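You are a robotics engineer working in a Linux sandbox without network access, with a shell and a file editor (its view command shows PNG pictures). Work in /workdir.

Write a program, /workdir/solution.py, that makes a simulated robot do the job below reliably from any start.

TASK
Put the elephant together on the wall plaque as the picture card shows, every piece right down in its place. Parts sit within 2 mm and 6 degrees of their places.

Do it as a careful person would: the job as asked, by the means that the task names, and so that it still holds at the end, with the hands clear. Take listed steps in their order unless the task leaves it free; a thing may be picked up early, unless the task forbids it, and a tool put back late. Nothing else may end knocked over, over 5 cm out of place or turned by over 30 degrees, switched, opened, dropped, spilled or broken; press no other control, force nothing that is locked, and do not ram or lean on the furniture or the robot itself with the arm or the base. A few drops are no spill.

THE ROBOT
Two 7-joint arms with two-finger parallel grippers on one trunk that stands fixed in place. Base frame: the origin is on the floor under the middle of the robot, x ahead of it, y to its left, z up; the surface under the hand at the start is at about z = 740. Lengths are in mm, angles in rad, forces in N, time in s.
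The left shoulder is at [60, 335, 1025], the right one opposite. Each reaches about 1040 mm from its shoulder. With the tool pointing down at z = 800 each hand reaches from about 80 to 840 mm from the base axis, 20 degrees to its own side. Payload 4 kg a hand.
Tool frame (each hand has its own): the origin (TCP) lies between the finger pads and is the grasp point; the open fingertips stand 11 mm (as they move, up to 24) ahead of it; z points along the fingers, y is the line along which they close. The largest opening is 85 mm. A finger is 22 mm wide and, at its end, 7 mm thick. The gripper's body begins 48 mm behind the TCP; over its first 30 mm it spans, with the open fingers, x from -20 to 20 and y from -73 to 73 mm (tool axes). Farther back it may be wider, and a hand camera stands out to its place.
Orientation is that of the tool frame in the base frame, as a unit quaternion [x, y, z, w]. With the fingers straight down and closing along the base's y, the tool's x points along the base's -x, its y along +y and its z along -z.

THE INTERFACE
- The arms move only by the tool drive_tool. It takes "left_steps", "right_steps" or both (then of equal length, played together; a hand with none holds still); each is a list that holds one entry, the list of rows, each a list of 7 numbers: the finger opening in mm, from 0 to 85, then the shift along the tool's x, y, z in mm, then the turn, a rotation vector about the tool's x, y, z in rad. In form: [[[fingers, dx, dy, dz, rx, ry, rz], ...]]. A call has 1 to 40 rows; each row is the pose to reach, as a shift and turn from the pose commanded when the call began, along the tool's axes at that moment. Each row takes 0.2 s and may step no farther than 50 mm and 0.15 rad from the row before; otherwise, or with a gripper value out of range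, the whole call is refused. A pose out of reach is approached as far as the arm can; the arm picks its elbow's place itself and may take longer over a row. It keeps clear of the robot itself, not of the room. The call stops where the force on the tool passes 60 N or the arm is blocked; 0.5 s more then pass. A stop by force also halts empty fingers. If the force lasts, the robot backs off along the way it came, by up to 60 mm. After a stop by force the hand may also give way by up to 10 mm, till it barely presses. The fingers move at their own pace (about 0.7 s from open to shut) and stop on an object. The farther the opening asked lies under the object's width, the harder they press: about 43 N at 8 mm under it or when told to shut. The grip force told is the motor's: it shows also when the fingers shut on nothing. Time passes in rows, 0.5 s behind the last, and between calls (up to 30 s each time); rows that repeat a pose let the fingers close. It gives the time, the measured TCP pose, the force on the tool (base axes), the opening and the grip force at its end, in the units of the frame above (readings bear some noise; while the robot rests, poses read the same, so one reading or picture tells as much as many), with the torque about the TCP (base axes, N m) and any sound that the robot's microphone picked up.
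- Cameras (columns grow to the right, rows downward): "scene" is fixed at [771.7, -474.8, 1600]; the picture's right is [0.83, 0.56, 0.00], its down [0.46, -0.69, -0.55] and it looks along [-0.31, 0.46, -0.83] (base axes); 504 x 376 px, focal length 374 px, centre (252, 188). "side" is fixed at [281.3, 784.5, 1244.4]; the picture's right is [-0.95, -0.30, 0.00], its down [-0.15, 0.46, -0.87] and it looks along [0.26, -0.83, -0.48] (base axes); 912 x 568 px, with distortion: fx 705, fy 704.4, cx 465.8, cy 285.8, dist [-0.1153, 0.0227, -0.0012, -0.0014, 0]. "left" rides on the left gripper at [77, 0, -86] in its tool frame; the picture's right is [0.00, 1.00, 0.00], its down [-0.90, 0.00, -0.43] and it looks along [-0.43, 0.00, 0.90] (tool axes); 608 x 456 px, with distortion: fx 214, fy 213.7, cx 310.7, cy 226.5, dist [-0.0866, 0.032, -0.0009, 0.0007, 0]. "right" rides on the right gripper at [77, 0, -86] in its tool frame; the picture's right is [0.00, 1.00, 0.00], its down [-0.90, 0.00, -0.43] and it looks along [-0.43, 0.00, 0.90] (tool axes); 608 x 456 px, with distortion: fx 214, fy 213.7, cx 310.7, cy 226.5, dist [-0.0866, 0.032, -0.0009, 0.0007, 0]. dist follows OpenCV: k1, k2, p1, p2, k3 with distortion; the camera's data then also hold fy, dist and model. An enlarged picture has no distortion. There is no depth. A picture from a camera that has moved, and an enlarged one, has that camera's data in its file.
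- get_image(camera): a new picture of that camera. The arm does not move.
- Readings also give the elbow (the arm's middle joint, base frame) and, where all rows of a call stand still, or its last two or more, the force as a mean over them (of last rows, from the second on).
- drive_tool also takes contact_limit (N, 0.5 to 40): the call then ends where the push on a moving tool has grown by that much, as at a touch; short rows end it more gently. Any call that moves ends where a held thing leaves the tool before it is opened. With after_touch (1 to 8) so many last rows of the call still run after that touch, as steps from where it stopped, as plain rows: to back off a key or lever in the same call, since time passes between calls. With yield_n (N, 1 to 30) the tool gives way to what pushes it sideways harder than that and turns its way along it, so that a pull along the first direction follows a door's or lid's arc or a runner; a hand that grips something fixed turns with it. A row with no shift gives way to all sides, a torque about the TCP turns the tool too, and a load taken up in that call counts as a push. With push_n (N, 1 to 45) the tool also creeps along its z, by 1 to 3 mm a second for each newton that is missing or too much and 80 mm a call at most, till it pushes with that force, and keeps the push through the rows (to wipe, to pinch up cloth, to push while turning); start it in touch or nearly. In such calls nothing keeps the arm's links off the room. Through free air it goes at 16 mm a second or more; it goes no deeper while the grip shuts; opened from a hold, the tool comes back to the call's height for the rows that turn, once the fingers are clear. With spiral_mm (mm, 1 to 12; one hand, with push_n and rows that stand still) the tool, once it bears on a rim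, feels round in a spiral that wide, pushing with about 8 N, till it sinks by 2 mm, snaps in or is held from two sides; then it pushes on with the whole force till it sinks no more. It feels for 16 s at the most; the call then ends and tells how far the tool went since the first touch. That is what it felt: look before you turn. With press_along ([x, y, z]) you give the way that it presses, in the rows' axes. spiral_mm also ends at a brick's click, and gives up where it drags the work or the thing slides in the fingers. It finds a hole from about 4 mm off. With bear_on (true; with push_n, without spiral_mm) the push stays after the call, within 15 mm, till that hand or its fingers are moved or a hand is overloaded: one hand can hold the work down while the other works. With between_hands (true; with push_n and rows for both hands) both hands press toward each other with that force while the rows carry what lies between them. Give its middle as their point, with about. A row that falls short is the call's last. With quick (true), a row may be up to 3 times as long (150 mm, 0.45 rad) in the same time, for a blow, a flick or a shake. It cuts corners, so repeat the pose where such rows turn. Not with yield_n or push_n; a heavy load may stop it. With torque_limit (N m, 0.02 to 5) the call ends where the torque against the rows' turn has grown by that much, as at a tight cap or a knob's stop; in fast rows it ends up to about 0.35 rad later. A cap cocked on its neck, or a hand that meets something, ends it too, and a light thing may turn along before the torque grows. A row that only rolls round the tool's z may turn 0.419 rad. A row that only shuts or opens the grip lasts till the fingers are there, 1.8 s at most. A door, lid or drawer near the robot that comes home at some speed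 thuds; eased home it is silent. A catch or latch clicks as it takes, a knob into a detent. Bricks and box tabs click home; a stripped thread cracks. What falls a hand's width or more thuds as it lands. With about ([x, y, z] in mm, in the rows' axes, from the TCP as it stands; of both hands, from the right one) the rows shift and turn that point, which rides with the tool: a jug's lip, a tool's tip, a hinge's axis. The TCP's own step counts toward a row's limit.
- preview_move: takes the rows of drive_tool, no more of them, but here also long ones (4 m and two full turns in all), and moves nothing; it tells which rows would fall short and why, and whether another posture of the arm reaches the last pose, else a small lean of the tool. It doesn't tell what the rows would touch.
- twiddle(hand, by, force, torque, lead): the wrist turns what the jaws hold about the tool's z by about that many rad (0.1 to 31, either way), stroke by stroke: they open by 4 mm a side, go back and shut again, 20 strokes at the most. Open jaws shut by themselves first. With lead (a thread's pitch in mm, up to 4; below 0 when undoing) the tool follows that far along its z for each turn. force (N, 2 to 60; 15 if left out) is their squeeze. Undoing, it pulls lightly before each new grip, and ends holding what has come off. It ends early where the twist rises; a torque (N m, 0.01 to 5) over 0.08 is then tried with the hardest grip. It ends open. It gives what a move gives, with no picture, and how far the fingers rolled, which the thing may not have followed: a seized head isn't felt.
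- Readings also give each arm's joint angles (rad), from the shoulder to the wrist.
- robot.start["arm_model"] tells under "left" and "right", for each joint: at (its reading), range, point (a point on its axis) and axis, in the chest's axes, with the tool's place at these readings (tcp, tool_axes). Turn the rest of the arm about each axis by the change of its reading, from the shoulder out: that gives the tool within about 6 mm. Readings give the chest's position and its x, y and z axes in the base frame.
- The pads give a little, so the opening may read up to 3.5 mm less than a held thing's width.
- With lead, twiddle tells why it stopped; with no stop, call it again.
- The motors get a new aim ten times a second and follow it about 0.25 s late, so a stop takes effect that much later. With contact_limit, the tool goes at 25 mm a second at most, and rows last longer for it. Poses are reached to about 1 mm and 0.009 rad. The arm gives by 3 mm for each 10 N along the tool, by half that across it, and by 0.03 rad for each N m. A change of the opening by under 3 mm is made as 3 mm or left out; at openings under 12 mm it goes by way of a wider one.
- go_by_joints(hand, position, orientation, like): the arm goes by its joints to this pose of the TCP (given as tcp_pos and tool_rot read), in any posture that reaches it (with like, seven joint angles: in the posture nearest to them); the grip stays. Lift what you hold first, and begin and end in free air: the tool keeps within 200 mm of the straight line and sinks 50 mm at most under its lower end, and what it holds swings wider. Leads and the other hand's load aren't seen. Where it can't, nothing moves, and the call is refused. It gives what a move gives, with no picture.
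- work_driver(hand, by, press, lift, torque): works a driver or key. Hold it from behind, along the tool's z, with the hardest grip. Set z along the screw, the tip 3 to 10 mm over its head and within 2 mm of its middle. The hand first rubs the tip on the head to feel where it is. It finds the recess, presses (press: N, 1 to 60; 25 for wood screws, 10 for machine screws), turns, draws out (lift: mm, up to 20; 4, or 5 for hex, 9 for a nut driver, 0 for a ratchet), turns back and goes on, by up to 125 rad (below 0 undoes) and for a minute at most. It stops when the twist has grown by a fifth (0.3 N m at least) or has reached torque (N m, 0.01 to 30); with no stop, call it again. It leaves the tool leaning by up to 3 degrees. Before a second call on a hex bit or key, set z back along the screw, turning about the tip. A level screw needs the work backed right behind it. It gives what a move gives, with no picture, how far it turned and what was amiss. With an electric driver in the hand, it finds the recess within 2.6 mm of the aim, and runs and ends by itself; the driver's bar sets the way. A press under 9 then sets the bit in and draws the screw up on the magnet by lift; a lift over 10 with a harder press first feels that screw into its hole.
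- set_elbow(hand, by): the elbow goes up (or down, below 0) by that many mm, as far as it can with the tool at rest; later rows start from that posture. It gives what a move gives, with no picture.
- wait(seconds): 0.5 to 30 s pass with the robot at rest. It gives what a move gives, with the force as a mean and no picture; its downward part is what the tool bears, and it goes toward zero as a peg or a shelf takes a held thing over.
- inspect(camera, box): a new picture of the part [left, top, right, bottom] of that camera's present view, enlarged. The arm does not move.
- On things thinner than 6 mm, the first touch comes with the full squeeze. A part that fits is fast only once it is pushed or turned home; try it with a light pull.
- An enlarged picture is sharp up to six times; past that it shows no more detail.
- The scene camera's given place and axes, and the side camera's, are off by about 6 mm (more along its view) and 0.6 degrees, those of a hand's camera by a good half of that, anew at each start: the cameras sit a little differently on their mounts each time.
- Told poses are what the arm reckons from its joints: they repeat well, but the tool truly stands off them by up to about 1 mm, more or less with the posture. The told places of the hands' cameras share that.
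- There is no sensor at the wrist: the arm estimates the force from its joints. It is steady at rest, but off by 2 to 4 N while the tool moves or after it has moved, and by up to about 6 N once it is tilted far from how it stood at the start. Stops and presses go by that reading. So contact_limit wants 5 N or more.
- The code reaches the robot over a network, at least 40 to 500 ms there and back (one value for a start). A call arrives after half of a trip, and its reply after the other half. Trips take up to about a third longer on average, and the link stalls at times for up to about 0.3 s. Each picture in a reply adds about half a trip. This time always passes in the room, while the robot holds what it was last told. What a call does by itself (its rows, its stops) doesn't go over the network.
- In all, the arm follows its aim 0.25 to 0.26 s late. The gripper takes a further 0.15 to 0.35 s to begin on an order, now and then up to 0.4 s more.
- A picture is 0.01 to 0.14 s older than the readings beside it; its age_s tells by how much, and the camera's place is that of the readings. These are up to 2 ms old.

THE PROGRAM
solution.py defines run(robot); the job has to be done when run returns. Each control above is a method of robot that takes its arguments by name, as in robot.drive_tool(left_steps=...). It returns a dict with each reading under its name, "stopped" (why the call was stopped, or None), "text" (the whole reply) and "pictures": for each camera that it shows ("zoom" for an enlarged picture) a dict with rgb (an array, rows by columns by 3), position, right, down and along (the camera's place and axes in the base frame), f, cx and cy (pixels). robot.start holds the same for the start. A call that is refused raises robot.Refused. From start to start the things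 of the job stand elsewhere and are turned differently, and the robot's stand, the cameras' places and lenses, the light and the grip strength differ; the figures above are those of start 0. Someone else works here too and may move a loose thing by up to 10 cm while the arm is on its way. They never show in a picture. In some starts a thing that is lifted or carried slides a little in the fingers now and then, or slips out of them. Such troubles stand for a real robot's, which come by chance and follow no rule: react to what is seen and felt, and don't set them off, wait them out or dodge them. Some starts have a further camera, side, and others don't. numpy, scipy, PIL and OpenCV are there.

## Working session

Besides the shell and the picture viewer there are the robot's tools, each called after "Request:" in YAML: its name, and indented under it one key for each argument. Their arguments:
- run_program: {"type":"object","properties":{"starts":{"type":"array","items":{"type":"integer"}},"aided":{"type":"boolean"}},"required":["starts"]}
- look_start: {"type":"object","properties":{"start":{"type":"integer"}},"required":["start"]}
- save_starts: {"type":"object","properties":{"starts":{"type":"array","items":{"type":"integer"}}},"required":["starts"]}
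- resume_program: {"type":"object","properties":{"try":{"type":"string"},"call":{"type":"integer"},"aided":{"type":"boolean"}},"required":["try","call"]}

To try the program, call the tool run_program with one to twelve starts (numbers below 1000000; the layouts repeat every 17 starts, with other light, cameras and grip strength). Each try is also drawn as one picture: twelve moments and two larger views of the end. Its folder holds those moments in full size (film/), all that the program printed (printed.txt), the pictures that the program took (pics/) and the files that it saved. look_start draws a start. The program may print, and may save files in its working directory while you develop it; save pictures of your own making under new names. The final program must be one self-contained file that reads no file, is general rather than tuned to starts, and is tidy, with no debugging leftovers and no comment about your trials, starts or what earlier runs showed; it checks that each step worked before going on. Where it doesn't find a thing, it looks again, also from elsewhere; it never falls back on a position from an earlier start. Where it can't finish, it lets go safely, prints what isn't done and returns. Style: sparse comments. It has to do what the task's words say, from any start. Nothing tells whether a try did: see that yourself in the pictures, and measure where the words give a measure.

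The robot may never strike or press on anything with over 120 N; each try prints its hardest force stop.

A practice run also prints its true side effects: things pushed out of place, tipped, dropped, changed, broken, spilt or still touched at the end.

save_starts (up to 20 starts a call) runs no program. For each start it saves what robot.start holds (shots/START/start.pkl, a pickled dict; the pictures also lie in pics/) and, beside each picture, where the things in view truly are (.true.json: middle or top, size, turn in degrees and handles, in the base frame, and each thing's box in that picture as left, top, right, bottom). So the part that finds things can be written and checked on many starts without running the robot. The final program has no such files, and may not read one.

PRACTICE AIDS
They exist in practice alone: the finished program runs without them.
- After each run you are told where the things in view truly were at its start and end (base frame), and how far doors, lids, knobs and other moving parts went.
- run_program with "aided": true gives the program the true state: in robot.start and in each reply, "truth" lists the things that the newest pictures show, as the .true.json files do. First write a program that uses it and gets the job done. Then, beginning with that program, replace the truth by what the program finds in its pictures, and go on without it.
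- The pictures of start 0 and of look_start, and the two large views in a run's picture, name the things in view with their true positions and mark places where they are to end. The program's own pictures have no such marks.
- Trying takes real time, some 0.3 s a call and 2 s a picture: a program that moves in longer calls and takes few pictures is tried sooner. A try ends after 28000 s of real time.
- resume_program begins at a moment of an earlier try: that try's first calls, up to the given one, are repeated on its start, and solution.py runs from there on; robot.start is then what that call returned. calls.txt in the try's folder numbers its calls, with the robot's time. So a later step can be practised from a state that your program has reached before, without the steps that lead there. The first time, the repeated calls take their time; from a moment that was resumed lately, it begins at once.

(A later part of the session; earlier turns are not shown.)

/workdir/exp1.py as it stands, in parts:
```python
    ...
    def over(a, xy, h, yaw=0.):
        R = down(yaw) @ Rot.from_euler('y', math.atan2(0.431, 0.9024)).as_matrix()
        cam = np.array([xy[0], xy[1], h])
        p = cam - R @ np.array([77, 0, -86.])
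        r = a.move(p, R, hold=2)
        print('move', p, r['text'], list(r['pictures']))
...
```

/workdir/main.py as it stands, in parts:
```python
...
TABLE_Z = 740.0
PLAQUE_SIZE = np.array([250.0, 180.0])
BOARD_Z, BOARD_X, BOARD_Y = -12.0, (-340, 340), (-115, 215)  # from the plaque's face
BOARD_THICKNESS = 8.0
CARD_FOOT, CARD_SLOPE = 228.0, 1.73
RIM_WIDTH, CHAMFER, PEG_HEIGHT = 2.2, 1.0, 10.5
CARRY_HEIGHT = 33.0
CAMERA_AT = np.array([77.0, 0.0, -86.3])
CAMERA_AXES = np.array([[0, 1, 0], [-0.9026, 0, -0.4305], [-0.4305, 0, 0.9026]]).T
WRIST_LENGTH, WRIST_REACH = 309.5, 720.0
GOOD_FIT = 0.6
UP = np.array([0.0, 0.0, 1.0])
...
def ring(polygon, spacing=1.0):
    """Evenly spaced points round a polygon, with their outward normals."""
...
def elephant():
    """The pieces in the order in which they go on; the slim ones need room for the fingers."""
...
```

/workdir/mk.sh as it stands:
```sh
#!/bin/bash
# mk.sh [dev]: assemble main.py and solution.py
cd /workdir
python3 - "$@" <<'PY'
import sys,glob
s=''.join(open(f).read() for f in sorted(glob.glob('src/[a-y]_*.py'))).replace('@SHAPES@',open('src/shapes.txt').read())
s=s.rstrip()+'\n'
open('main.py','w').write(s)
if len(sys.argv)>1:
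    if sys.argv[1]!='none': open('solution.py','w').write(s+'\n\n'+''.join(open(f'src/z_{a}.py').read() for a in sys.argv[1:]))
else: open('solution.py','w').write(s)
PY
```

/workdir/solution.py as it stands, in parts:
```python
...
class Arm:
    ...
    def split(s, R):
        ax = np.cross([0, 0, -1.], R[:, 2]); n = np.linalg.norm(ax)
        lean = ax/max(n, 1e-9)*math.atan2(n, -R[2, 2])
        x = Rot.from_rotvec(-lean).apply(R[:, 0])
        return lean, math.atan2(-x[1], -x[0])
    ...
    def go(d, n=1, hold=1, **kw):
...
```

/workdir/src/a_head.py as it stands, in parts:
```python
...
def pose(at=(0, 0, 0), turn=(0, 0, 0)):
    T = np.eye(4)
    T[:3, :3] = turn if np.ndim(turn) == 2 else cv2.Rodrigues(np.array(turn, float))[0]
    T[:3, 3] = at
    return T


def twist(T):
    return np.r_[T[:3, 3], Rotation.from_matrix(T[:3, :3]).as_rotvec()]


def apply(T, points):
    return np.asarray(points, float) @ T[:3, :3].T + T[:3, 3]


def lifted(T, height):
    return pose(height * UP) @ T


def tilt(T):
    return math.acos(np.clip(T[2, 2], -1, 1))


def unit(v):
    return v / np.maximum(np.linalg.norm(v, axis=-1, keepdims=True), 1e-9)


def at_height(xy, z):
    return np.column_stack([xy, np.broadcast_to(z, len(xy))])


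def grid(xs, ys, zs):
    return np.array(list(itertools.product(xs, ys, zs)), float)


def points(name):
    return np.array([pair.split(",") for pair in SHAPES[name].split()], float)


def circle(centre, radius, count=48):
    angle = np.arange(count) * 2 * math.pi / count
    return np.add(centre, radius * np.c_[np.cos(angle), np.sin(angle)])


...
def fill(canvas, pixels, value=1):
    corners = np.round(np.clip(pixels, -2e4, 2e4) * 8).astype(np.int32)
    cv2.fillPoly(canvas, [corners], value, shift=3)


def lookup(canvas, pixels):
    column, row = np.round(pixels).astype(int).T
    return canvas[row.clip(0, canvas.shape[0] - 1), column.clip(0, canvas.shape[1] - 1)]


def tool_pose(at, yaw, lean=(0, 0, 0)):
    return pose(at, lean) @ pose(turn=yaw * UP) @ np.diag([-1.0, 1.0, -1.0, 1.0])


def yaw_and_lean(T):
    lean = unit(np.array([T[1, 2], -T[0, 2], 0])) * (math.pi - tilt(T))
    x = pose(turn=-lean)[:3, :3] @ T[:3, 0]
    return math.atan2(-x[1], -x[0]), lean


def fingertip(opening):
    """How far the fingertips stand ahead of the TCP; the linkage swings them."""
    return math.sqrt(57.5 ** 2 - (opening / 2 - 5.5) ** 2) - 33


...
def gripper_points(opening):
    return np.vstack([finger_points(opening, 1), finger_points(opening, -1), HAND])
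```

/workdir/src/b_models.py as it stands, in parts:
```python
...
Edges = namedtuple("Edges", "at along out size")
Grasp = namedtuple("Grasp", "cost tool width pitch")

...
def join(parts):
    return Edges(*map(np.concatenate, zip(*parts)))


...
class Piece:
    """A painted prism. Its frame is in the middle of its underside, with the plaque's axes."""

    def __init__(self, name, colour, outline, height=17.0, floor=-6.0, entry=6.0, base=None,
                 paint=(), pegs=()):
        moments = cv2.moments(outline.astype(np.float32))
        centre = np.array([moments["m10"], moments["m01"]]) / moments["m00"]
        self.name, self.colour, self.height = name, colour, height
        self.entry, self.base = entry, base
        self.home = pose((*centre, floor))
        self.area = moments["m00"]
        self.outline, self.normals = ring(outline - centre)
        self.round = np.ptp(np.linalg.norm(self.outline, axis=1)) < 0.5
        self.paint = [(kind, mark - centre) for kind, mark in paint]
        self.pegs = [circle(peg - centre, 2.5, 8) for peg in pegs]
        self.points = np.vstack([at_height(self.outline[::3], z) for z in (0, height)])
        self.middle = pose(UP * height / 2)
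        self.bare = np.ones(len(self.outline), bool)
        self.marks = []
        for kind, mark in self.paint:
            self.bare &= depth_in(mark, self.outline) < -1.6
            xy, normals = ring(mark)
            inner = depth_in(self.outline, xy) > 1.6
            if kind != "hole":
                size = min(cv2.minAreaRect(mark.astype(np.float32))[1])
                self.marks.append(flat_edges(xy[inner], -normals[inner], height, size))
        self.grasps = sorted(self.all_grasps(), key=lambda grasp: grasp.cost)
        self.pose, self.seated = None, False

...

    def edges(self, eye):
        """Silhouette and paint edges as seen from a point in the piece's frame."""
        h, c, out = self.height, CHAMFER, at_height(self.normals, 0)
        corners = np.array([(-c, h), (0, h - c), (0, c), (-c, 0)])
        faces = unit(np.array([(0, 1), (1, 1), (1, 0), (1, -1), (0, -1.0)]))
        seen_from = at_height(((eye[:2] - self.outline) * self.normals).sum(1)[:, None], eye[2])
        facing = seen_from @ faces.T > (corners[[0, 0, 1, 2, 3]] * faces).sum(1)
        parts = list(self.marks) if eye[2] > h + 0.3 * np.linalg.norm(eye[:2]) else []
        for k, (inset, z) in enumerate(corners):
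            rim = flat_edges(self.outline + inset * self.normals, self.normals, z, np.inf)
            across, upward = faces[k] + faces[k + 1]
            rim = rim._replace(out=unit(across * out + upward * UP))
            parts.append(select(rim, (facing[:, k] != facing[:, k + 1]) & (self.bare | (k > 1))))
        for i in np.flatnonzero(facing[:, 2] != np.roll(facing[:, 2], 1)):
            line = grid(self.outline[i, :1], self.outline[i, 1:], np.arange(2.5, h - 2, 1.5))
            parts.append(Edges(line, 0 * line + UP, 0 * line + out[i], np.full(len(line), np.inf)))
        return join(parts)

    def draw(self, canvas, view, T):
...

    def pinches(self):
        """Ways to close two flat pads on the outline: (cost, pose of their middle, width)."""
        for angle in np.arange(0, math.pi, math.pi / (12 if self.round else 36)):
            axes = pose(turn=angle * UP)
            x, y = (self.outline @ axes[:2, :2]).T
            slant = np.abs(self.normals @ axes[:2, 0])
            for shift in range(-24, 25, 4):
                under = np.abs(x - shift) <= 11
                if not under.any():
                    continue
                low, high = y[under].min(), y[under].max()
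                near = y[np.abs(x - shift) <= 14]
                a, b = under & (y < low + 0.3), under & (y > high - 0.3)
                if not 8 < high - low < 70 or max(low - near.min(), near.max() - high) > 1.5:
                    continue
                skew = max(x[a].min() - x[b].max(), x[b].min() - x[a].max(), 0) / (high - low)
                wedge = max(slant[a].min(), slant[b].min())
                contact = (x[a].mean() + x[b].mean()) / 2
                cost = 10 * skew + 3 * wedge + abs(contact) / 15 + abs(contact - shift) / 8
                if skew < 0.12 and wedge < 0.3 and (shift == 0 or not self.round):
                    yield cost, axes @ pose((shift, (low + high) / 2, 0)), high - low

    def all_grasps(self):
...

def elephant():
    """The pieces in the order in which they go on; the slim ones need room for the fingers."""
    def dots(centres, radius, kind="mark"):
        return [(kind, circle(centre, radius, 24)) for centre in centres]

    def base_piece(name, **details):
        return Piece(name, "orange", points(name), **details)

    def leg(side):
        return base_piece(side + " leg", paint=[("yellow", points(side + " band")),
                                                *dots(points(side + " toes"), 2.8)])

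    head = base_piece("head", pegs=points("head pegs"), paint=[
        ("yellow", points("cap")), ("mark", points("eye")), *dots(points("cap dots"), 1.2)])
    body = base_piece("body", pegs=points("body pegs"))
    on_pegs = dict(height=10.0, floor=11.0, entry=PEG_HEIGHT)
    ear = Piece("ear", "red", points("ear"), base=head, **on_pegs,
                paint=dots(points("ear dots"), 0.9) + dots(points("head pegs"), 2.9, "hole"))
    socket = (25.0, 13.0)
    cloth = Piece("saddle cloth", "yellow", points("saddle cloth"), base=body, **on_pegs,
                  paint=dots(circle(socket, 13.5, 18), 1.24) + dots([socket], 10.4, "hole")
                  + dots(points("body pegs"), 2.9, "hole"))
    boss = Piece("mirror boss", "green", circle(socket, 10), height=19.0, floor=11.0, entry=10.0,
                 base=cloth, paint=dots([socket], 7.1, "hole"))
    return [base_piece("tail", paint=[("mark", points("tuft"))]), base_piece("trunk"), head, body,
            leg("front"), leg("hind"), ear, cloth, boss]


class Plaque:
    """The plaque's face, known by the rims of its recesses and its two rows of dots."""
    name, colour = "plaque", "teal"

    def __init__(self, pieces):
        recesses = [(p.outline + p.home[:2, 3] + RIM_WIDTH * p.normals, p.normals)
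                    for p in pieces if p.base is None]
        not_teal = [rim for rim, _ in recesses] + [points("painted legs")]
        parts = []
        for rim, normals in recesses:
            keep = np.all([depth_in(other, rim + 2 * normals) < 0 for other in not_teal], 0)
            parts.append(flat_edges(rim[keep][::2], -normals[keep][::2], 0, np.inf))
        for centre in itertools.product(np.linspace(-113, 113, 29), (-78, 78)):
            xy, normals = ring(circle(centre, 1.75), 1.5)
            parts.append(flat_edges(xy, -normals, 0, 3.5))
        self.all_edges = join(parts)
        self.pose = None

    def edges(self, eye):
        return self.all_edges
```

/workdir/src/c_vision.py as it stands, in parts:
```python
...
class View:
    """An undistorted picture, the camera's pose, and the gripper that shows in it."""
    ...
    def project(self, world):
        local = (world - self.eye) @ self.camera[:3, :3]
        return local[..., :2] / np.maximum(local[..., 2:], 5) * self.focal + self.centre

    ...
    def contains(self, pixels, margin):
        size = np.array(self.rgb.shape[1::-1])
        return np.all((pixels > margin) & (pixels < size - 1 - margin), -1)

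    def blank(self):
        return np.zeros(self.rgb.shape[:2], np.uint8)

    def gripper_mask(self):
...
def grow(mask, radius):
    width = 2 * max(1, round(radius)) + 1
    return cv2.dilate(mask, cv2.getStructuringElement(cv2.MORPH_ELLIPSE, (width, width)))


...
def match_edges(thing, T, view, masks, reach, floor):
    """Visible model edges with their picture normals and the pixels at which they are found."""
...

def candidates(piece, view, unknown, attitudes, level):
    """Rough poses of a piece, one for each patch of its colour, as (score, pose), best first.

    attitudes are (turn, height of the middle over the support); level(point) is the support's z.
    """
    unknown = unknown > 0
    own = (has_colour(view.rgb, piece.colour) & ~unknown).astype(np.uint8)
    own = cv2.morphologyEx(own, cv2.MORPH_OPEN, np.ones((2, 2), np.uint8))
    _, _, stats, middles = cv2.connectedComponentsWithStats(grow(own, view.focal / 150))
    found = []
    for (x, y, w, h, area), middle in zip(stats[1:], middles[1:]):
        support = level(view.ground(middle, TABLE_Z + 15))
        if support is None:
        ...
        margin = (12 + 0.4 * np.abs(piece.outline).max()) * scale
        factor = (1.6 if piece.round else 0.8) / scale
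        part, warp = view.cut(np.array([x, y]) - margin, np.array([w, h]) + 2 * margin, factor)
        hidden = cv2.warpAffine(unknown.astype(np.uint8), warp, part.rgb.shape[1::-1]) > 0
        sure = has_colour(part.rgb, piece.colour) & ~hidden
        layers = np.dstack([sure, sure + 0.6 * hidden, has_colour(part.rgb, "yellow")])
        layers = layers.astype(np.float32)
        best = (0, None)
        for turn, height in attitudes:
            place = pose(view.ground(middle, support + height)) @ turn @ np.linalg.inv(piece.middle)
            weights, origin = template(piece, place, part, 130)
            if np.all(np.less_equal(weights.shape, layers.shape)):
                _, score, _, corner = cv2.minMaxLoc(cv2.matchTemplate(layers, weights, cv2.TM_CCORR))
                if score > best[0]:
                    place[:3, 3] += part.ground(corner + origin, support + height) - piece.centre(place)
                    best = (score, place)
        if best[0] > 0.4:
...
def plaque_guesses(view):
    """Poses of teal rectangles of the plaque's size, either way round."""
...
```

View /workdir/v/grasps.png

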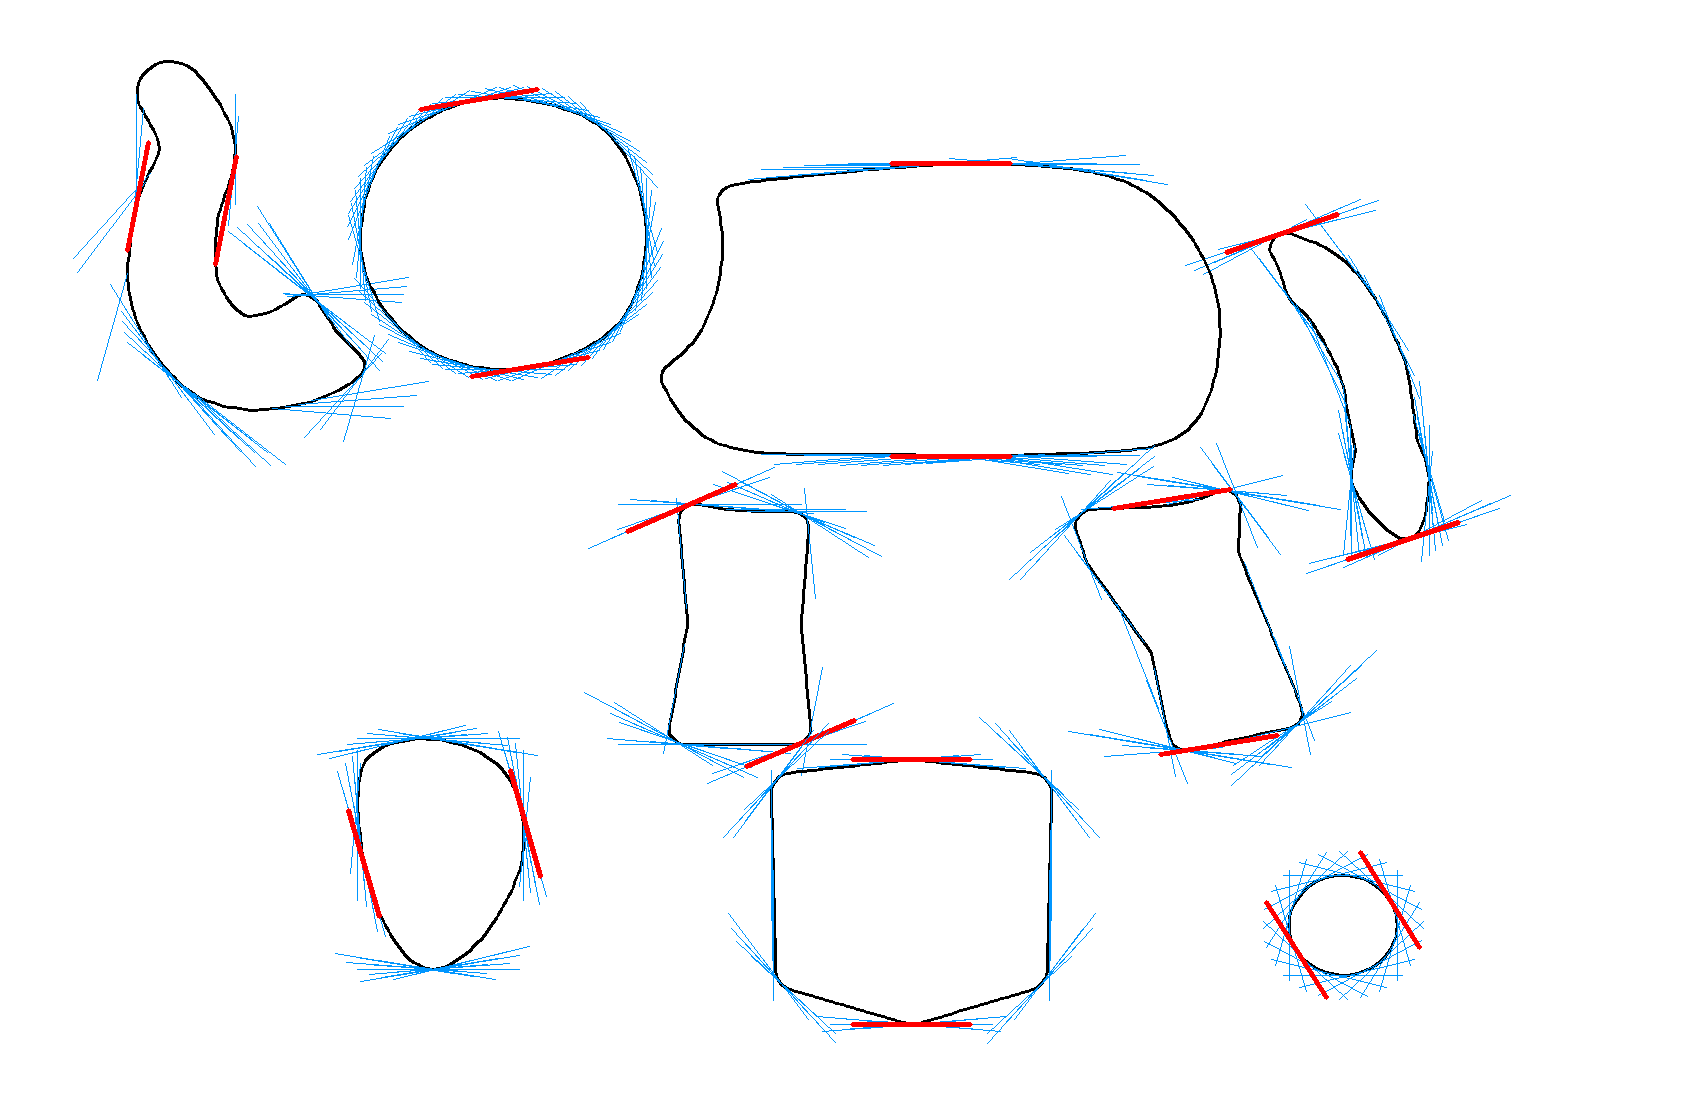

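```bash
cd /workdir && cat > t2.py <<'EOF'
from main import *
np.set_printoptions(suppress=True,precision=2,linewidth=170)
P={p.name:p for p in elephant()}
for n,c,a in [('tail',(91,4),17),('tail',(93,-6),8),('tail',(94,-14),3),('tail',(85,16),28),('trunk',(-102,36),-10),('trunk',(-102,33),-8),('trunk',(-101,44),0),('trunk',(-82,6),100),('body',(22,16),90),('body',(6,16),90),('body',(38,16),90),('front leg',(-11,-39),0),('front leg',(-11,-45),0),('front leg',(-11,-39),88),('hind leg',(65,-44),22),('hind leg',(63,-40),22),('hind leg',(67,-50),18),('hind leg',(63,-38),100),('hind leg',(57,-26),10),('ear',(-33.5,28),8),('ear',(-33.5,25),92),('saddle cloth',(25,20),0),('saddle cloth',(25,20),90),('head',(-49.3,29),90),('head',(-49.3,29),0)]:
    p=P[n]; xy=ring(p.outline+p.home[:2,3],.2)[0]-c; ws=[]
    for d in range(-16,17,2):
        t=math.radians(a+d); y=xy@[math.cos(t),math.sin(t)]; x=xy@[math.sin(t),-math.cos(t)]; u=abs(x)<=11; ws.append(np.ptp(y[u]))
    ws=np.array(ws); print(n,c,a,'min at',a-16+2*ws.argmin(),ws.min().round(1),(ws-ws.min()).round(1))
EOF
python3 t2.py
```

```text
tail (91, 4) 17 min at 17 13.7 [5.1 4.1 3.2 2.3 1.6 1.  0.6 0.2 0.  0.5 1.  1.6 2.3 3.2 4.1 5.1 6.3]
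tail (93, -6) 8 min at 10 14.2 [6.1 5.1 4.2 3.4 2.5 1.7 0.8 0.1 0.  0.  0.3 1.1 1.8 2.5 3.3 4.  4.7]
tail (94, -14) 3 min at 11 14.2 [5.2 4.3 3.5 2.9 2.2 1.6 1.1 0.5 0.1 0.1 0.1 0.  0.  0.2 0.6 1.1 1.6]
tail (85, 16) 28 min at 30 13.8 [5.  4.2 3.4 2.7 2.1 1.5 1.  0.6 0.3 0.  0.3 0.8 1.5 2.  2.8 3.6 4.5]
trunk (-102, 36) -10 min at -10 16.5 [33.2 29.5 26.6 24.2 21.8  1.2  0.8  0.4  0.   0.5  1.1  1.8  2.5  3.3  4.1  4.9  5.7]
trunk (-102, 33) -8 min at -8 17.0 [32.2 28.5 26.  24.1 22.5 21.  19.5  0.4  0.   0.5  1.2  2.   2.8  3.6  4.4  5.3  6.1]
trunk (-101, 44) 0 min at -2 18.2 [3.4 2.6 2.1 1.7 1.2 0.8 0.2 0.  0.5 1.1 1.6 2.2 2.8 3.4 4.1 4.9 5.5]
trunk (-82, 6) 100 min at 88 23.4 [ 0.6  0.3  0.  33.6 37.6 40.9 44.3 46.9 48.2 48.9 49.2 49.5 49.7 49.9 50.  50.  50. ]
body (22, 16) 90 min at 90 58.5 [7.5 6.2 5.1 4.  3.  2.  1.1 0.3 0.  0.2 0.6 1.2 2.1 3.  4.1 5.2 6.4]
body (6, 16) 90 min at 92 57.8 [8.5 7.2 6.  4.9 3.7 2.7 1.7 0.8 0.  0.  0.  0.3 1.2 2.2 3.3 4.4 5.6]
body (38, 16) 90 min at 90 58.5 [4.4 3.6 2.8 2.  1.3 0.8 0.3 0.  0.  0.1 0.9 1.8 2.7 3.7 4.7 5.8 6.8]
front leg (-11, -39) 0 min at -2 23.7 [6.9 5.7 4.7 3.6 2.6 1.7 0.8 0.  0.  0.8 1.7 2.6 3.6 4.7 5.8 6.9 8.1]
front leg (-11, -45) 0 min at -2 25.2 [5.3 4.3 3.2 2.2 1.2 0.2 0.  0.  0.  0.1 0.7 1.7 2.7 3.7 4.8 5.9 7. ]
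front leg (-11, -39) 88 min at 86 48.0 [2.5 2.3 2.  1.6 1.2 0.8 0.3 0.  0.  0.  0.6 1.1 1.6 2.1 2.5 2.9 3.3]
hind leg (65, -44) 22 min at 20 24.6 [6.9 5.7 4.6 3.5 2.6 1.5 0.6 0.  0.5 1.4 2.3 3.2 4.2 5.3 6.3 7.2 8.2]
hind leg (63, -40) 22 min at 22 25.0 [7.6 6.4 5.3 4.2 3.2 2.2 1.3 0.3 0.  0.4 1.4 2.5 3.7 5.  6.3 7.8 9.2]
hind leg (67, -50) 18 min at 20 25.1 [5.8 4.8 3.9 2.9 1.9 1.1 0.2 0.1 0.1 0.  0.3 1.  1.7 2.3 3.  3.7 4.4]
hind leg (63, -38) 100 min at 100 49.9 [2.5 2.4 2.2 2.  1.7 1.3 0.9 0.5 0.  0.2 0.7 1.6 2.5 3.5 4.4 5.1 5.7]
hind leg (57, -26) 10 min at 18 30.5 [6.9 6.  5.1 4.3 3.3 2.5 1.7 0.9 0.2 0.2 0.1 0.  0.  0.1 0.2 0.2 0.2]
ear (-33.5, 28) 8 min at 6 30.3 [1.7 1.4 1.  0.7 0.5 0.3 0.2 0.  0.  0.1 0.4 0.5 0.8 1.2 1.7 2.2 2.7]
ear (-33.5, 25) 92 min at 76 45.0 [0.  0.2 0.5 0.6 0.8 0.9 1.  1.1 1.1 1.1 1.1 1.  1.  0.9 0.8 0.6 0.5]
saddle cloth (25, 20) 0 min at 0 51.6 [7.5 6.4 5.3 4.1 3.1 2.1 1.1 0.3 0.  0.3 1.1 2.1 3.1 4.2 5.3 6.4 7.4]
saddle cloth (25, 20) 90 min at 84 52.6 [1.3 1.  0.7 0.4 0.1 0.  0.1 0.2 0.3 0.3 0.2 0.  0.2 0.5 0.7 1.1 1.4]
head (-49.3, 29) 90 min at 82 54.1 [0.2 0.2 0.1 0.1 0.  0.1 0.2 0.2 0.2 0.2 0.2 0.3 0.3 0.2 0.2 0.3 0.3]
head (-49.3, 29) 0 min at -8 52.9 [0.6 0.5 0.4 0.2 0.  0.  0.  0.  0.1 0.1 0.1 0.2 0.2 0.3 0.4 0.5 0.6]
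```

```bash
cd /workdir && grep -n "inspect" exp3.py exp2.py | head; python3 - <<'EOF'
import pickle
out,_,_=pickle.load(open('/workdir/cal3.pkl','rb'))
for i in (0,8,15,36,37,54): print({k:v for k,v in out[i][2]['pictures']['zoom'].items() if k in('f','cx','cy','fy')},out[i][2]['text'][:300])
print(out[54][3]['text'])
EOF
grep -n "def zoom" -A6 exp3.py; grep -n "fingers" -B2 -A2 exp3.py
```

```text
exp3.py:6:        r = robot.get_image(camera=a.hand) if box is None else robot.inspect(camera=a.hand, box=box)
exp2.py:6:        r = robot.get_image(camera=a.hand) if box is None else robot.inspect(camera=a.hand, box=box)
{'f': 340.4, 'cx': 305.0, 'cy': 289.2} 1.59 times; it has an f, cx and cy of its own
{'f': 725.4, 'cx': 304.9, 'cy': 272.5} 3.39 times; it has an f, cx and cy of its own
{'f': 1055.3, 'cx': 304.9, 'cy': 277.2} 4.93 times; it has an f, cx and cy of its own
{'f': 620.6, 'cx': 304.9, 'cy': 264.9} 2.90 times; it has an f, cx and cy of its own
{'f': 1269.2, 'cx': 305.2, 'cy': 229.9} 5.93 times; it has an f, cx and cy of its own
{'f': 305.2, 'cx': 304.1, 'cy': 145.9} 1.43 times; it has an f, cx and cy of its own
t: 86.2
left_tcp_pos: [400.2, 200.3, 775.4]
left_tool_rot: [-0.682, 0.731, 0.001, -0.001]
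left_ft_force: [0.2, 1.3, 2.7]
left_mean force: [0.47, 1.19, 2.13]
left_wrist_torque: [-0.18, -0.07, 0.24]
left_opening: 85.3
left_grip_force: 0.0
left_joint angles: [0.19, 0.618, -0.232, 2.117, 0.314, 0.442, 0.974]
left_elbow: [299.1, 290.2, 1368.8]
right_tcp_pos: [399.9, -329.8, 1000.2]
right_tool_rot: [0.0, 1.0, 0.0, 0.001]
right_ft_force: [0.0, 0.8, 0.4]
right_mean force: [-0.06, 0.64, 0.34]
right_wrist_torque: [-0.2, -0.09, -0.02]
right_opening: 85.3
right_grip_force: 0.1
right_joint angles: [-1.0, 0.408, -1.344, 1.85, 0.424, 1.223, 2.665]
right_elbow: [138.0, -471.0, 1414.0]
left joints allow a turn about the tool's z of: [2.967, -5.585]
chest position: [0.1, 0.0, 1024.7]
chest axes: [[1.0, 0.0, 0.0], [0.0, 1.0, 0.0], [0.0, 0.0, 1.0]]
8:    def zoom(k, cy=226):
9-        return [int(311-304/k), int(cy-228/k), int(311+304/k), int(cy+228/k)]
10-    pl = np.array(T['wall plaque']['centre']); pl[2] = 760
11-    Rr.move([400, -330, 1000])
12-    for a, sg in ((L, 1), (Rr, -1)):
13-        for yaw, pitch, d, dy in [(0.8, 0, 240, 0), (1.6, 0.5, 240, 0), (3.14, -0.3, 230, 40), (3.14, 0.6, 240, -40), (4.7, 0.5, 240, 0)]:
14-            R = tool(sg*yaw, pitch)
32-        for op in (85, 58, 30, 12, 0):
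33-            a.move([400, sg*200, 775], op=op, hold=6)
34:            if a is L: shot(a, 'fingers%d' % op, [111, 130, 511, 430])
35-            r = a.move([400, sg*200, 745], contact_limit=6, step=3)
36-            r = robot.wait(seconds=0.5); a.last = r
```

```bash
cd /workdir && python3 - <<'EOF'
s=open('src/b_models.py').read()
a=s.index('    def pinches(self):'); b=s.index('def elephant():')
s=s[:a]+'''    def grasps_at(self, x, y, direction, cost):
        """Tool poses, upright and pitched, that close on the outline near a point."""
        middle = pose((x - self.home[0, 3], y - self.home[1, 3], 0),
                      math.radians(direction - 90) * UP)
        along, across = ((self.outline - middle[:2, 3]) @ middle[:2, :2]).T
        across = across[np.abs(along) <= 11]
        middle, width = middle @ pose((0, (across.min() + across.max()) / 2, 0)), np.ptp(across)
        free = self.entry + 2 if self.height > self.entry + 5 else 2
        ways = [(0, free, 0), (0, self.height - 5.5, 1.5), (0.15, free - 0.5, 1.5),
                (0.3, free - 0.5, 3), (0.7, 3, 6), (math.pi / 2, self.height / 2 - 11, 6)]
        for (size, lowest, extra), yaw in itertools.product(ways, (0, math.pi)):
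            for pitch in {size, -size}:
                tips = tool_pose(UP * (lowest + 11 * math.sin(size)), yaw)
                back = fingertip(width - 1) - (4 if size > 1 else 0)
                tool = middle @ tips @ pose(turn=(0, pitch, 0)) @ pose(-back * UP)
                yield Grasp(cost + extra, tool, width)


def elephant():
    """The pieces in the order in which they go on; the slim ones need room for the fingers."""
    def dots(centres, radius, kind="mark"):
        return [(kind, circle(centre, radius, 24)) for centre in centres]

    def leg(side, pinches):
        return Piece(side + " leg", pinches, paint=[("yellow", points(side + " band")),
                                                    *dots(points(side + " toes"), 2.8)])

    tail = Piece("tail", [(91, 4, 17, 0), (93, -6, 10, 0.5), (85, 16, 30, 1), (94, -14, 7, 2)],
                 paint=[("mark", points("tuft"))])
    trunk = Piece("trunk", [(-102, 37, -10, 0), (-101, 44, -2, 1)])
    head = Piece("head", [(-49.3, 29, angle, 0) for angle in range(2, 180, 20)],
                 pegs=points("head pegs"), paint=[("yellow", points("cap")), ("mark", points("eye")),
                                                  *dots(points("cap dots"), 1.2)])
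    body = Piece("body", [(23, 16, 90, 0), (34, 16, 90, 1), (10, 16, 91, 1)],
                 pegs=points("body pegs"))
    front = leg("front", [(-11, -40, -1, 0), (-11, -46, -1, 1), (-11, -39, 88, 2)])
    hind = leg("hind", [(65, -44, 20, 0), (67, -50, 19, 1), (63, -38, 100, 2)])
    on_pegs = dict(height=10.0, floor=11.0, entry=PEG_HEIGHT)
    ear = Piece("ear", [(-33.5, 28, 7, 0), (-33.5, 23, 2, 1), (-35, 25, 93, 3)], colour="red",
                paint=dots(points("ear dots"), 0.9) + dots(points("head pegs"), 2.9, "hole"),
                base=head, **on_pegs)
    socket = (25.0, 13.0)
    cloth = Piece("saddle cloth", [(25, 21, 0, 0), (25, 13, 0, 1), (25, 29, 0, 1), (25, 19, 90, 3)],
                  paint=dots(circle(socket, 13.5, 18), 1.24) + dots([socket], 10.4, "hole")
                  + dots(points("body pegs"), 2.9, "hole"), colour="yellow", base=body, **on_pegs)
    boss = Piece("mirror boss", [(*socket, angle, 0) for angle in range(0, 180, 15)],
                 outline=circle(socket, 10), colour="green", height=19.0, floor=11.0, entry=10.0,
                 base=cloth, paint=dots([socket], 7.1, "hole"))
    return [tail, trunk, head, body, front, hind, ear, cloth, boss]


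'''+s[s.index('class Plaque:'):]
s=s.replace('''    """A painted prism. Its frame is in the middle of its underside, with the plaque's axes."""

    def __init__(self, name, colour, outline, height=17.0, floor=-6.0, entry=6.0, base=None,
                 paint=(), pegs=()):
''','''    """A painted prism. Its frame is in the middle of its underside, with the plaque's axes.

    pinches are (x, y, closing direction in degrees, cost). The piece rests at z = floor and is
    guided by its recess, pegs or socket over the last `entry` mm.
    """

    def __init__(self, name, pinches, outline=None, colour="orange", height=17.0, floor=-6.0,
                 entry=6.0, base=None, paint=(), pegs=()):
        outline = points(name) if outline is None else outline
''').replace('sorted(self.all_grasps(), key=lambda grasp: grasp.cost)','[grasp for pinch in pinches for grasp in self.grasps_at(*pinch)]').replace('"cost tool width pitch"','"cost tool width"')
s=s.replace('''    def edges(self, eye):
        """Silhouette''','''    def attitudes(self):
        """The ways in which the piece may lie: (turn, height of its middle over the support)."""
        def round_about(turn, height, count):
            return [(pose(turn=yaw * UP) @ pose(turn=turn), height)
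                    for yaw in np.arange(count) * 2 * math.pi / count]

        if not self.round:
            return round_about((0, 0, 0), self.height / 2, 60)
        return (round_about((0, 0, 0), self.height / 2, 1)
                + round_about((math.pi / 2, 0, 0), self.outline[:, 0].max(), 24))

    def edges(self, eye):
        """Silhouette''')
open('src/b_models.py','w').write(s)
s=open('src/c_vision.py').read()
s=s.replace('def candidates(piece, view, unknown, attitudes, level):','def candidates(piece, view, unknown, level):').replace('''    attitudes are (turn, height of the middle over the support); level(point) is the support's z.
''','''    level(point) gives the height of the support there, or None where no piece can lie.
''').replace('for turn, height in attitudes:','for turn, height in piece.attitudes():')
open('src/c_vision.py','w').write(s)
EOF
cat > src/d_arm.py <<'EOF'
# ---------------------------------------------------------------- the arms

class Setback(Exception):
    """A step did not work out; the piece has to be looked for again."""


class Arm:
    def __init__(self, robot, hand):
        self.robot, self.hand, self.reply = robot, hand, robot.start
        self.side = 1 if hand == "left" else -1
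        self.shoulder = np.add(robot.start["chest position"], (60, 335 * self.side, 0))
        lens = robot.start["pictures"][hand]
        self.lens = np.array([[lens["f"], 0, lens["cx"]], [0, lens["f"], lens["cy"]], [0, 0, 1]])
        self.distortion = np.array(lens.get("dist", np.zeros(5)), float)
        self.picture_size = np.array(lens["rgb"].shape[1::-1], float)
        self.mount = pose(CAMERA_AXES.T @ CAMERA_AT)
        self.offset = np.zeros(3)
        self.opening = 85.0
        self.held = self.grip = self.width = None

    def reading(self, name):
        return self.reply[f"{self.hand}_{name}"]

    @property
    def tool(self):
        return pose(self.offset + self.reading("tcp_pos"),
                    Rotation.from_quat(self.reading("tool_rot")).as_matrix())

    def wrist(self, T):
        return T[:3, 3] - WRIST_LENGTH * T[:3, 2] - self.shoulder

    def bearing(self, T):
        x, y, _ = self.wrist(T)
        return math.atan2(y, x)

    def winding(self, T, middle=math.pi - 0.27):
        """How far the last joint is turned from the stop at which the camera faces the robot."""
        turn = self.side * (yaw_and_lean(T)[0] - self.bearing(T))
        return middle + math.remainder(turn - middle, 2 * math.pi)

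    def reaches(self, T):
        wrist = self.wrist(T)
        span = np.linalg.norm(wrist)
        if not 320 < span < WRIST_REACH:
            return False
        droop = math.acos((span ** 2 + 314 ** 2 - 421 ** 2) / (2 * span * 314))
        forearm = pose(turn=droop * unit(np.cross(UP, wrist)))[:3, :3] @ wrist / span
        return forearm @ T[:3, 2] > -0.3 and 0.25 < self.winding(T) < 2 * math.pi - 0.75

    def path(self, waypoints, step, turn):
        """Poses through the waypoints that turn the wrist the way round that it can go."""
        def state(T, winding):
            return np.r_[T[:3, 3], self.bearing(T) + self.side * winding, yaw_and_lean(T)[1]]

        last = state(self.tool, self.winding(self.tool, math.pi - self.reading("joint angles")[6]))
        poses = []
        for T in waypoints:
            change = state(T, self.winding(T)) - last
            count = max(np.linalg.norm(change[:3]) / step, np.linalg.norm(change[3:]) / turn)
            for share in np.linspace(0, 1, int(count) + 2)[1:]:
                between = last + share * change
                poses.append(tool_pose(between[:3], between[3], between[4:]))
            last = last + change
        return poses

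    def rows(self, poses):
        base = np.linalg.inv(self.tool)
        rows = [[float(self.opening), *map(float, twist(base @ T))] for T in poses]
        return {f"{self.hand}_steps": [rows]}

    def drive(self, poses, **options):
        self.reply = self.robot.drive_tool(**self.rows(poses), **options)
        if self.held and self.reading("opening") < self.opening + 1.5:
            raise Setback("it slipped out of the fingers")
        return self.reply["stopped"]

    def move(self, *waypoints, step=40.0):
        for _ in range(2):
            poses = self.path(waypoints, step, 0.12)
            for first in range(0, len(poses), 20):
                if self.drive(poses[first:first + 20]):
                    raise Setback("the arm was stopped on its way")
            miss = twist(np.linalg.inv(waypoints[-1]) @ self.tool)
            if np.linalg.norm(miss[:3]) < 2.5 and np.linalg.norm(miss[3:]) < 0.025:
                return
            waypoints = waypoints[-1:]
        raise Setback("the arm fell short")

    def lower(self, target, force=7.0):
        """Go on till the target or a touch; gives the way that is left."""
        self.drive(self.path([target], 4.0, 0.12)[:40], contact_limit=force)
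        return np.linalg.norm(target[:3, 3] - self.tool[:3, 3])

    def press(self, force, **options):
        down = -self.tool[2, :3]
        self.drive([self.tool] * 6, push_n=force, press_along=list(map(float, down)), **options)

    def set_fingers(self, opening, rows=3):
        self.opening = float(np.clip(opening, 0, 85))
        self.drive([self.tool] * rows)

    def can_follow(self, waypoints):
        poses = self.path(waypoints, 250.0, 0.8)[:40]
        return "fall short" not in self.robot.preview_move(**self.rows(poses))["text"]

    def look(self, region=None, margin=12.0):
        """A picture enlarged to some points with a margin in mm, or else the whole view."""
        size, middle = self.picture_size, self.picture_size / 2
        if region is not None:
            camera = self.tool @ pose(turn=CAMERA_AXES) @ self.mount
            seen = apply(np.linalg.inv(camera), region)
            seen[:, 2] = np.maximum(seen[:, 2], np.abs(seen[:, :2]).max(1) / 1.5)
            pixels = cv2.projectPoints(seen, np.zeros(3), np.zeros(3), self.lens, self.distortion)[0]
            border = margin * self.lens[0, 0] / seen[:, 2].mean()
            low = np.maximum(pixels.min((0, 1)) - border, 0)
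            high = np.minimum(pixels.max((0, 1)) + border, size)
            size = size * np.clip(((high - low) / size).max(), 0.2, 1)
            middle = np.clip((low + high) / 2, size / 2, self.picture_size - size / 2)
        box = [int(v) for v in np.r_[middle - size / 2, middle + size / 2]]
        shot = self.robot.inspect(camera=self.hand, box=box)["pictures"]["zoom"]
        axes = Rotation.from_matrix(np.transpose([shot["right"], shot["down"], shot["along"]]))
        camera = pose(self.tool[:3, 3], axes.as_matrix()) @ self.mount
        rgb = cv2.GaussianBlur(np.asarray(shot["rgb"], np.float32), (0, 0), 0.7)
        return View(rgb, shot["f"], (shot["cx"] - 0.5, shot["cy"] - 0.5), camera, self.tool,
                    self.reading("opening"))


class Relief:
    """Heights of the table, board, card, plaque and pieces, grown by 2 mm to every side."""
    CORNER = np.array([-500.0, -350.0])

    def __init__(self, board, plaque, pieces):
        self.to_board = np.linalg.inv(board)
        self.heights = np.full((750, 1000), BOARD_Z - BOARD_THICKNESS, np.float32)
        rectangle = np.array([(-1, -1), (1, -1), (1, 1), (-1, 1)]) / 2
        middle = np.mean([BOARD_X, BOARD_Y], 1)
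        self.add(board, rectangle * np.ptp([BOARD_X, BOARD_Y], 1) + middle, BOARD_Z)
        self.add(plaque, rectangle * PLAQUE_SIZE, 0)
        for piece in pieces:
            if tilt(piece.pose) < 0.5:
                self.add(piece.pose, piece.outline, piece.height)
                for peg in piece.pegs:
                    self.add(piece.pose, peg, piece.height + PEG_HEIGHT)
            else:
                cloud = apply(self.to_board @ piece.pose, piece.points)
                hull = cv2.convexHull(cloud[:, :2].astype(np.float32))[:, 0]
                self.add(board, hull, cloud[:, 2].max())
        behind = np.arange(len(self.heights), dtype=np.float32) + self.CORNER[1] - CARD_FOOT
        card = BOARD_Z - BOARD_THICKNESS + CARD_SLOPE * behind
        self.heights = grow(np.maximum(self.heights, card[:, None].astype(np.float32)), 2)

    def add(self, T, polygon, z):
        face = apply(self.to_board @ T, at_height(polygon, z))
        layer = np.full_like(self.heights, -1e3)
        fill(layer, face[:, :2] - self.CORNER, float(face[:, 2].max()))
        np.maximum(self.heights, layer, out=self.heights)

    def clearance(self, T, cloud):
        cloud = apply(self.to_board @ T, cloud)
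        return (cloud[:, 2] - lookup(self.heights, cloud[:, :2] - self.CORNER)).min()


EOF
cat > src/e_job.py <<'EOF'
# ---------------------------------------------------------------- the job

Pick = namedtuple("Pick", "cost arm grasp opening")


def levelled(T, z=None):
    """The pose without its tilt, and at another height if one is given."""
    x, y, own = T[:3, 3]
    yaw = math.atan2(T[1, 0] - T[0, 1], T[0, 0] + T[1, 1])
    return pose((x, y, own if z is None else z), yaw * UP)


def turned(T, yaw):
    return pose(T[:3, 3], yaw * UP) @ pose(turn=T[:3, :3])


YAWS = sorted(np.arange(-11, 13) * math.pi / 12, key=abs)
PLAQUE_CORNERS = grid((-125, 125), (-90, 90), [0])


class Job:
    def __init__(self, robot):
        self.robot = robot
        self.arms = [Arm(robot, "left"), Arm(robot, "right")]
        self.pieces = elephant()
        self.plaque = Plaque(self.pieces)
        self.board = self.active = None

    # -------- getting about

    def relief(self, without=None):
        known = [p for p in self.pieces if p.pose is not None and p is not without]
        return Relief(self.board, self.plaque.pose, known)

    def raised(self, arm, T, relief, opening=None):
        """The pose, lifted as far as the hand and its load need to pass over everything."""
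        cloud = gripper_points(arm.opening if opening is None else opening)
        if arm.held:
            cloud = np.vstack([cloud, apply(arm.grip, arm.held.points)])
        over_all = self.board[2, 3] + CARRY_HEIGHT - apply(T, cloud)[:, 2].min()
        return lifted(T, max(0, over_all, 9 - relief.clearance(T, cloud)))

    def rise(self, arm):
        arm.move(self.raised(arm, arm.tool, self.relief(arm.held)), step=20.0)

    def travel(self, arm, target, opening=None):
        """Bring the hand to the target, or to a safe height over it."""
        if self.active not in (None, arm):
            self.park(self.active)
        self.active = arm
        relief = self.relief(arm.held)
        if self.raised(arm, arm.tool, relief)[2, 3] > arm.tool[2, 3] + 8:
            self.rise(arm)
        if opening is not None:
            arm.opening = opening
        arm.move(*[self.raised(arm, T, relief) for T in arm.path([target], 110.0, 0.35)])

    def park(self, arm):
        aside = tool_pose(arm.shoulder + (340, 45 * arm.side, -25), arm.side * 1.0)
        if self.board is None:
            arm.move(aside)
        else:
            self.travel(arm, aside, 85)
        self.active = None

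    def viewpoint(self, arm, point, radius, offset, like=None):
        """A tool pose near `like` that shows a round patch from about point + offset."""
        yaw = yaw_and_lean(arm.tool if like is None else like)[0]
        winding = arm.winding(arm.tool if like is None else like)
        homeward = unit((arm.shoulder - point) * (1, 1, 0))
        options = []
        for back, turn, pitch in itertools.product((0, 40, 90, 150, 220, 300), YAWS, (0, 0.2, 0.4)):
            eye = point + offset + back * homeward
            T = tool_pose(eye, yaw + turn) @ pose(turn=(0, pitch, 0)) @ pose(-CAMERA_AT)
            x, y, z = CAMERA_AXES.T @ T[:3, :3].T @ (point - eye)
            half = math.atan(radius / np.linalg.norm(point - eye))
            cropped = max(abs(math.atan2(y, z) + 0.2), abs(math.atan2(x, z)) - 0.25) + half - 0.6
            options.append((back / 40 + abs(arm.winding(T) - winding) + 2 * pitch
                            + 20 * max(cropped, 0), T))
        for _, T in sorted(options, key=lambda option: option[0]):
            if arm.reaches(T):
                return T
        raise Setback("there is no place to look from")

    def look_at(self, arm, point, radius, offset, like=None):
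        self.travel(arm, self.viewpoint(arm, point, radius, offset, like),
                    None if arm.held else 85)
        return arm.look(at_height(circle(point[:2], radius, 12), point[2]), 0)

    def nearest_arm(self, point):
        return min(self.arms, key=lambda arm: np.linalg.norm(arm.shoulder - point)
                   - (100 if arm is self.active else 0))

    # -------- knowing where things are

    def sight(self, view, thing, z=None):
        """The view, what may cover a thing whose middle is at z, and what may blend with it."""
        cover, alike = view.blank(), view.blank()
        for other in self.pieces:
            if other is thing or other.pose is None:
                continue
            above = math.inf if z is None else other.centre()[2] - z
            if above > 6:
                other.draw(cover, view, other.pose)
            elif above > -6 or other.colour == thing.colour:
                other.draw(alike, view, other.pose)
        if thing.colour == "orange":
            fill(alike, view.project(apply(self.plaque.pose, at_height(points("painted legs"), 0))))
        return view, (grow(cover, view.focal / 90) | view.gripper_mask(), alike)

    def set_plaque(self, T):
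        for piece in self.pieces:
            if piece.seated:
                piece.pose = T @ np.linalg.inv(self.plaque.pose) @ piece.pose
        self.plaque.pose = T

    def spot_plaque(self, view):
        sights = [self.sight(view, self.plaque)]
        fits = [fit(self.plaque, guess, sights, (8, 8, 8, 0.02, 0.02, 0.05), 8.0)
                for guess in plaque_guesses(view)]
        T, share = max(fits, key=lambda result: result[1], default=(None, 0))
        if share > GOOD_FIT - 0.15:
            self.set_plaque(levelled(T, None if self.board is None else self.board[2, 3]))
            return True
        return False

    def find_plaque(self, arm):
        for x, y in ((480, 150), (520, 0), (420, 300), (600, 150)):
            target = tool_pose((x, y * arm.side, TABLE_Z + 270), arm.side * 1.0)
            if self.board is None:
                arm.move(target)
            else:
                self.travel(arm, target)
            ahead = grid((400, 800), (-250, 300), [TABLE_Z])
            if self.spot_plaque(arm.look(ahead, 0)) or self.spot_plaque(arm.look()):
                return
        raise Setback("the plaque cannot be found")

    def track_plaque(self, view):
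        start = levelled(self.plaque.pose, self.board[2, 3])
        T, share = fit(self.plaque, start, [self.sight(view, self.plaque)],
                       (3, 3, 0.6, 0.002, 0.002, 0.02), 3.0)
        if share > GOOD_FIT - 0.15:
            self.set_plaque(T)
        return share > GOOD_FIT - 0.15

    def calibrate(self, arm):
        """Find how the hand camera sits from views of the plaque, and its height by a touch."""
        centre, seen = self.plaque.pose[:3, 3].copy(), []
        for winding, shift in ((0.6, (-60, 70)), (0.6, (-60, -70)), (2.1, (0, 0)), (3.7, (30, 0))):
            like = tool_pose(centre, arm.bearing(tool_pose(centre, 0)) + arm.side * winding)
            view = self.look_at(arm, centre, 130, np.r_[shift, 240], like)
            T, share = fit(self.plaque, self.plaque.pose, [self.sight(view, self.plaque)],
                           (8, 8, 8, 0.03, 0.03, 0.03), 9.0)
            if share > GOOD_FIT:
                seen.append((view.camera, apply(np.linalg.inv(view.camera) @ T, PLAQUE_CORNERS)))
        if len(seen) < 3:
            raise Setback("the plaque is not seen well")

        def errors(v):
            corners = apply(self.plaque.pose @ pose(v[6:9], v[9:]), PLAQUE_CORNERS)
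            misses = [apply(camera @ pose(v[:3], v[3:6]), local) - corners for camera, local in seen]
            return np.r_[np.ravel(misses) / 0.3, v[:6] / (4, 4, 4, 0.006, 0.006, 0.006)]

        best = least_squares(errors, np.zeros(12), x_scale="jac").x
        arm.mount = arm.mount @ pose(best[:3], best[3:6])
        plaque = self.plaque.pose @ pose(best[6:9], best[9:])

        bare = apply(plaque, (-50, -40, 0))
        touch = turned(tool_pose(bare + fingertip(16) * UP, 0), yaw_and_lean(arm.tool)[0])
        if not arm.reaches(lifted(touch, CARRY_HEIGHT)):
            touch[:3, 3] = apply(plaque, (105, -55, fingertip(16)))
        self.travel(arm, touch, 16)
        arm.move(lifted(touch, 12))
        arm.lower(lifted(touch, -9), 6.0)
        error = arm.tool[2, 3] - touch[2, 3]
        self.rise(arm)
        if abs(error) < 8:
            arm.mount = pose(CAMERA_AXES.T @ (-error * UP)) @ arm.mount
            plaque = lifted(plaque, error)
        if arm is self.arms[0]:
            self.board = self.plaque.pose = levelled(plaque)
        else:
            arm.offset = (self.board[2, 3] - plaque[2, 3]) * UP

    def resting_pose(self, piece, guess, views, floor=-np.inf):
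        """Fit a piece that lies somewhere; it is taken as level unless a tilt fits better."""
        sights = [self.sight(view, piece, piece.centre(guess)[2]) for view in views]
        T, share = fit(piece, guess, sights, (5, 5, 3, 0.15, 0.15, 0.15), 5.0, floor=floor)
        if tilt(T) < 0.15:
            level = levelled(T @ piece.middle) @ np.linalg.inv(piece.middle)
        elif piece.round and abs(tilt(T) - math.pi / 2) < 0.3:
            yaw = math.atan2(T[0, 2], -T[1, 2])
            level = (pose(piece.centre(T), yaw * UP) @ pose(turn=(math.pi / 2, 0, 0))
                     @ np.linalg.inv(piece.middle))
        else:
            return T, share
        level, level_share = fit(piece, level, sights, (2, 2, 2, 1e-4, 1e-4, 0.05), 2.5,
                                 pose(piece.centre(level)), floor)
        return (level, level_share) if level_share > share - 0.06 else (T, share)

    def spot_pieces(self, view, wanted):
        ground = Relief(self.board, self.plaque.pose, [])

        def level(point):
            x, y, _ = apply(ground.to_board, point)
            if abs(x) < 520 and -300 < y < CARD_FOOT + 10:
                return point[2] - ground.clearance(pose(), [point])
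            return None

        found = []
        for piece in wanted:
            cover, alike = self.sight(view, piece, self.board[2, 3])[1]
            unknown = cover | grow(alike, view.focal / 150)
            found += [(score, piece, T) for score, T in candidates(piece, view, unknown, level)[:2]]
        for _, piece, guess in sorted(found, key=lambda entry: -entry[0]):
            taken = [other.centre() for other in wanted if other.pose is not None]
            if piece.pose is not None or any(np.linalg.norm(piece.centre(guess) - place) < 14
                                             for place in taken):
                continue
            T, share = self.resting_pose(piece, guess, [view])
            if share > GOOD_FIT and view.contains(view.project(apply(T, piece.points)), 0).mean() > 0.8:
                piece.pose = T

    def search(self, wanted, near=None):
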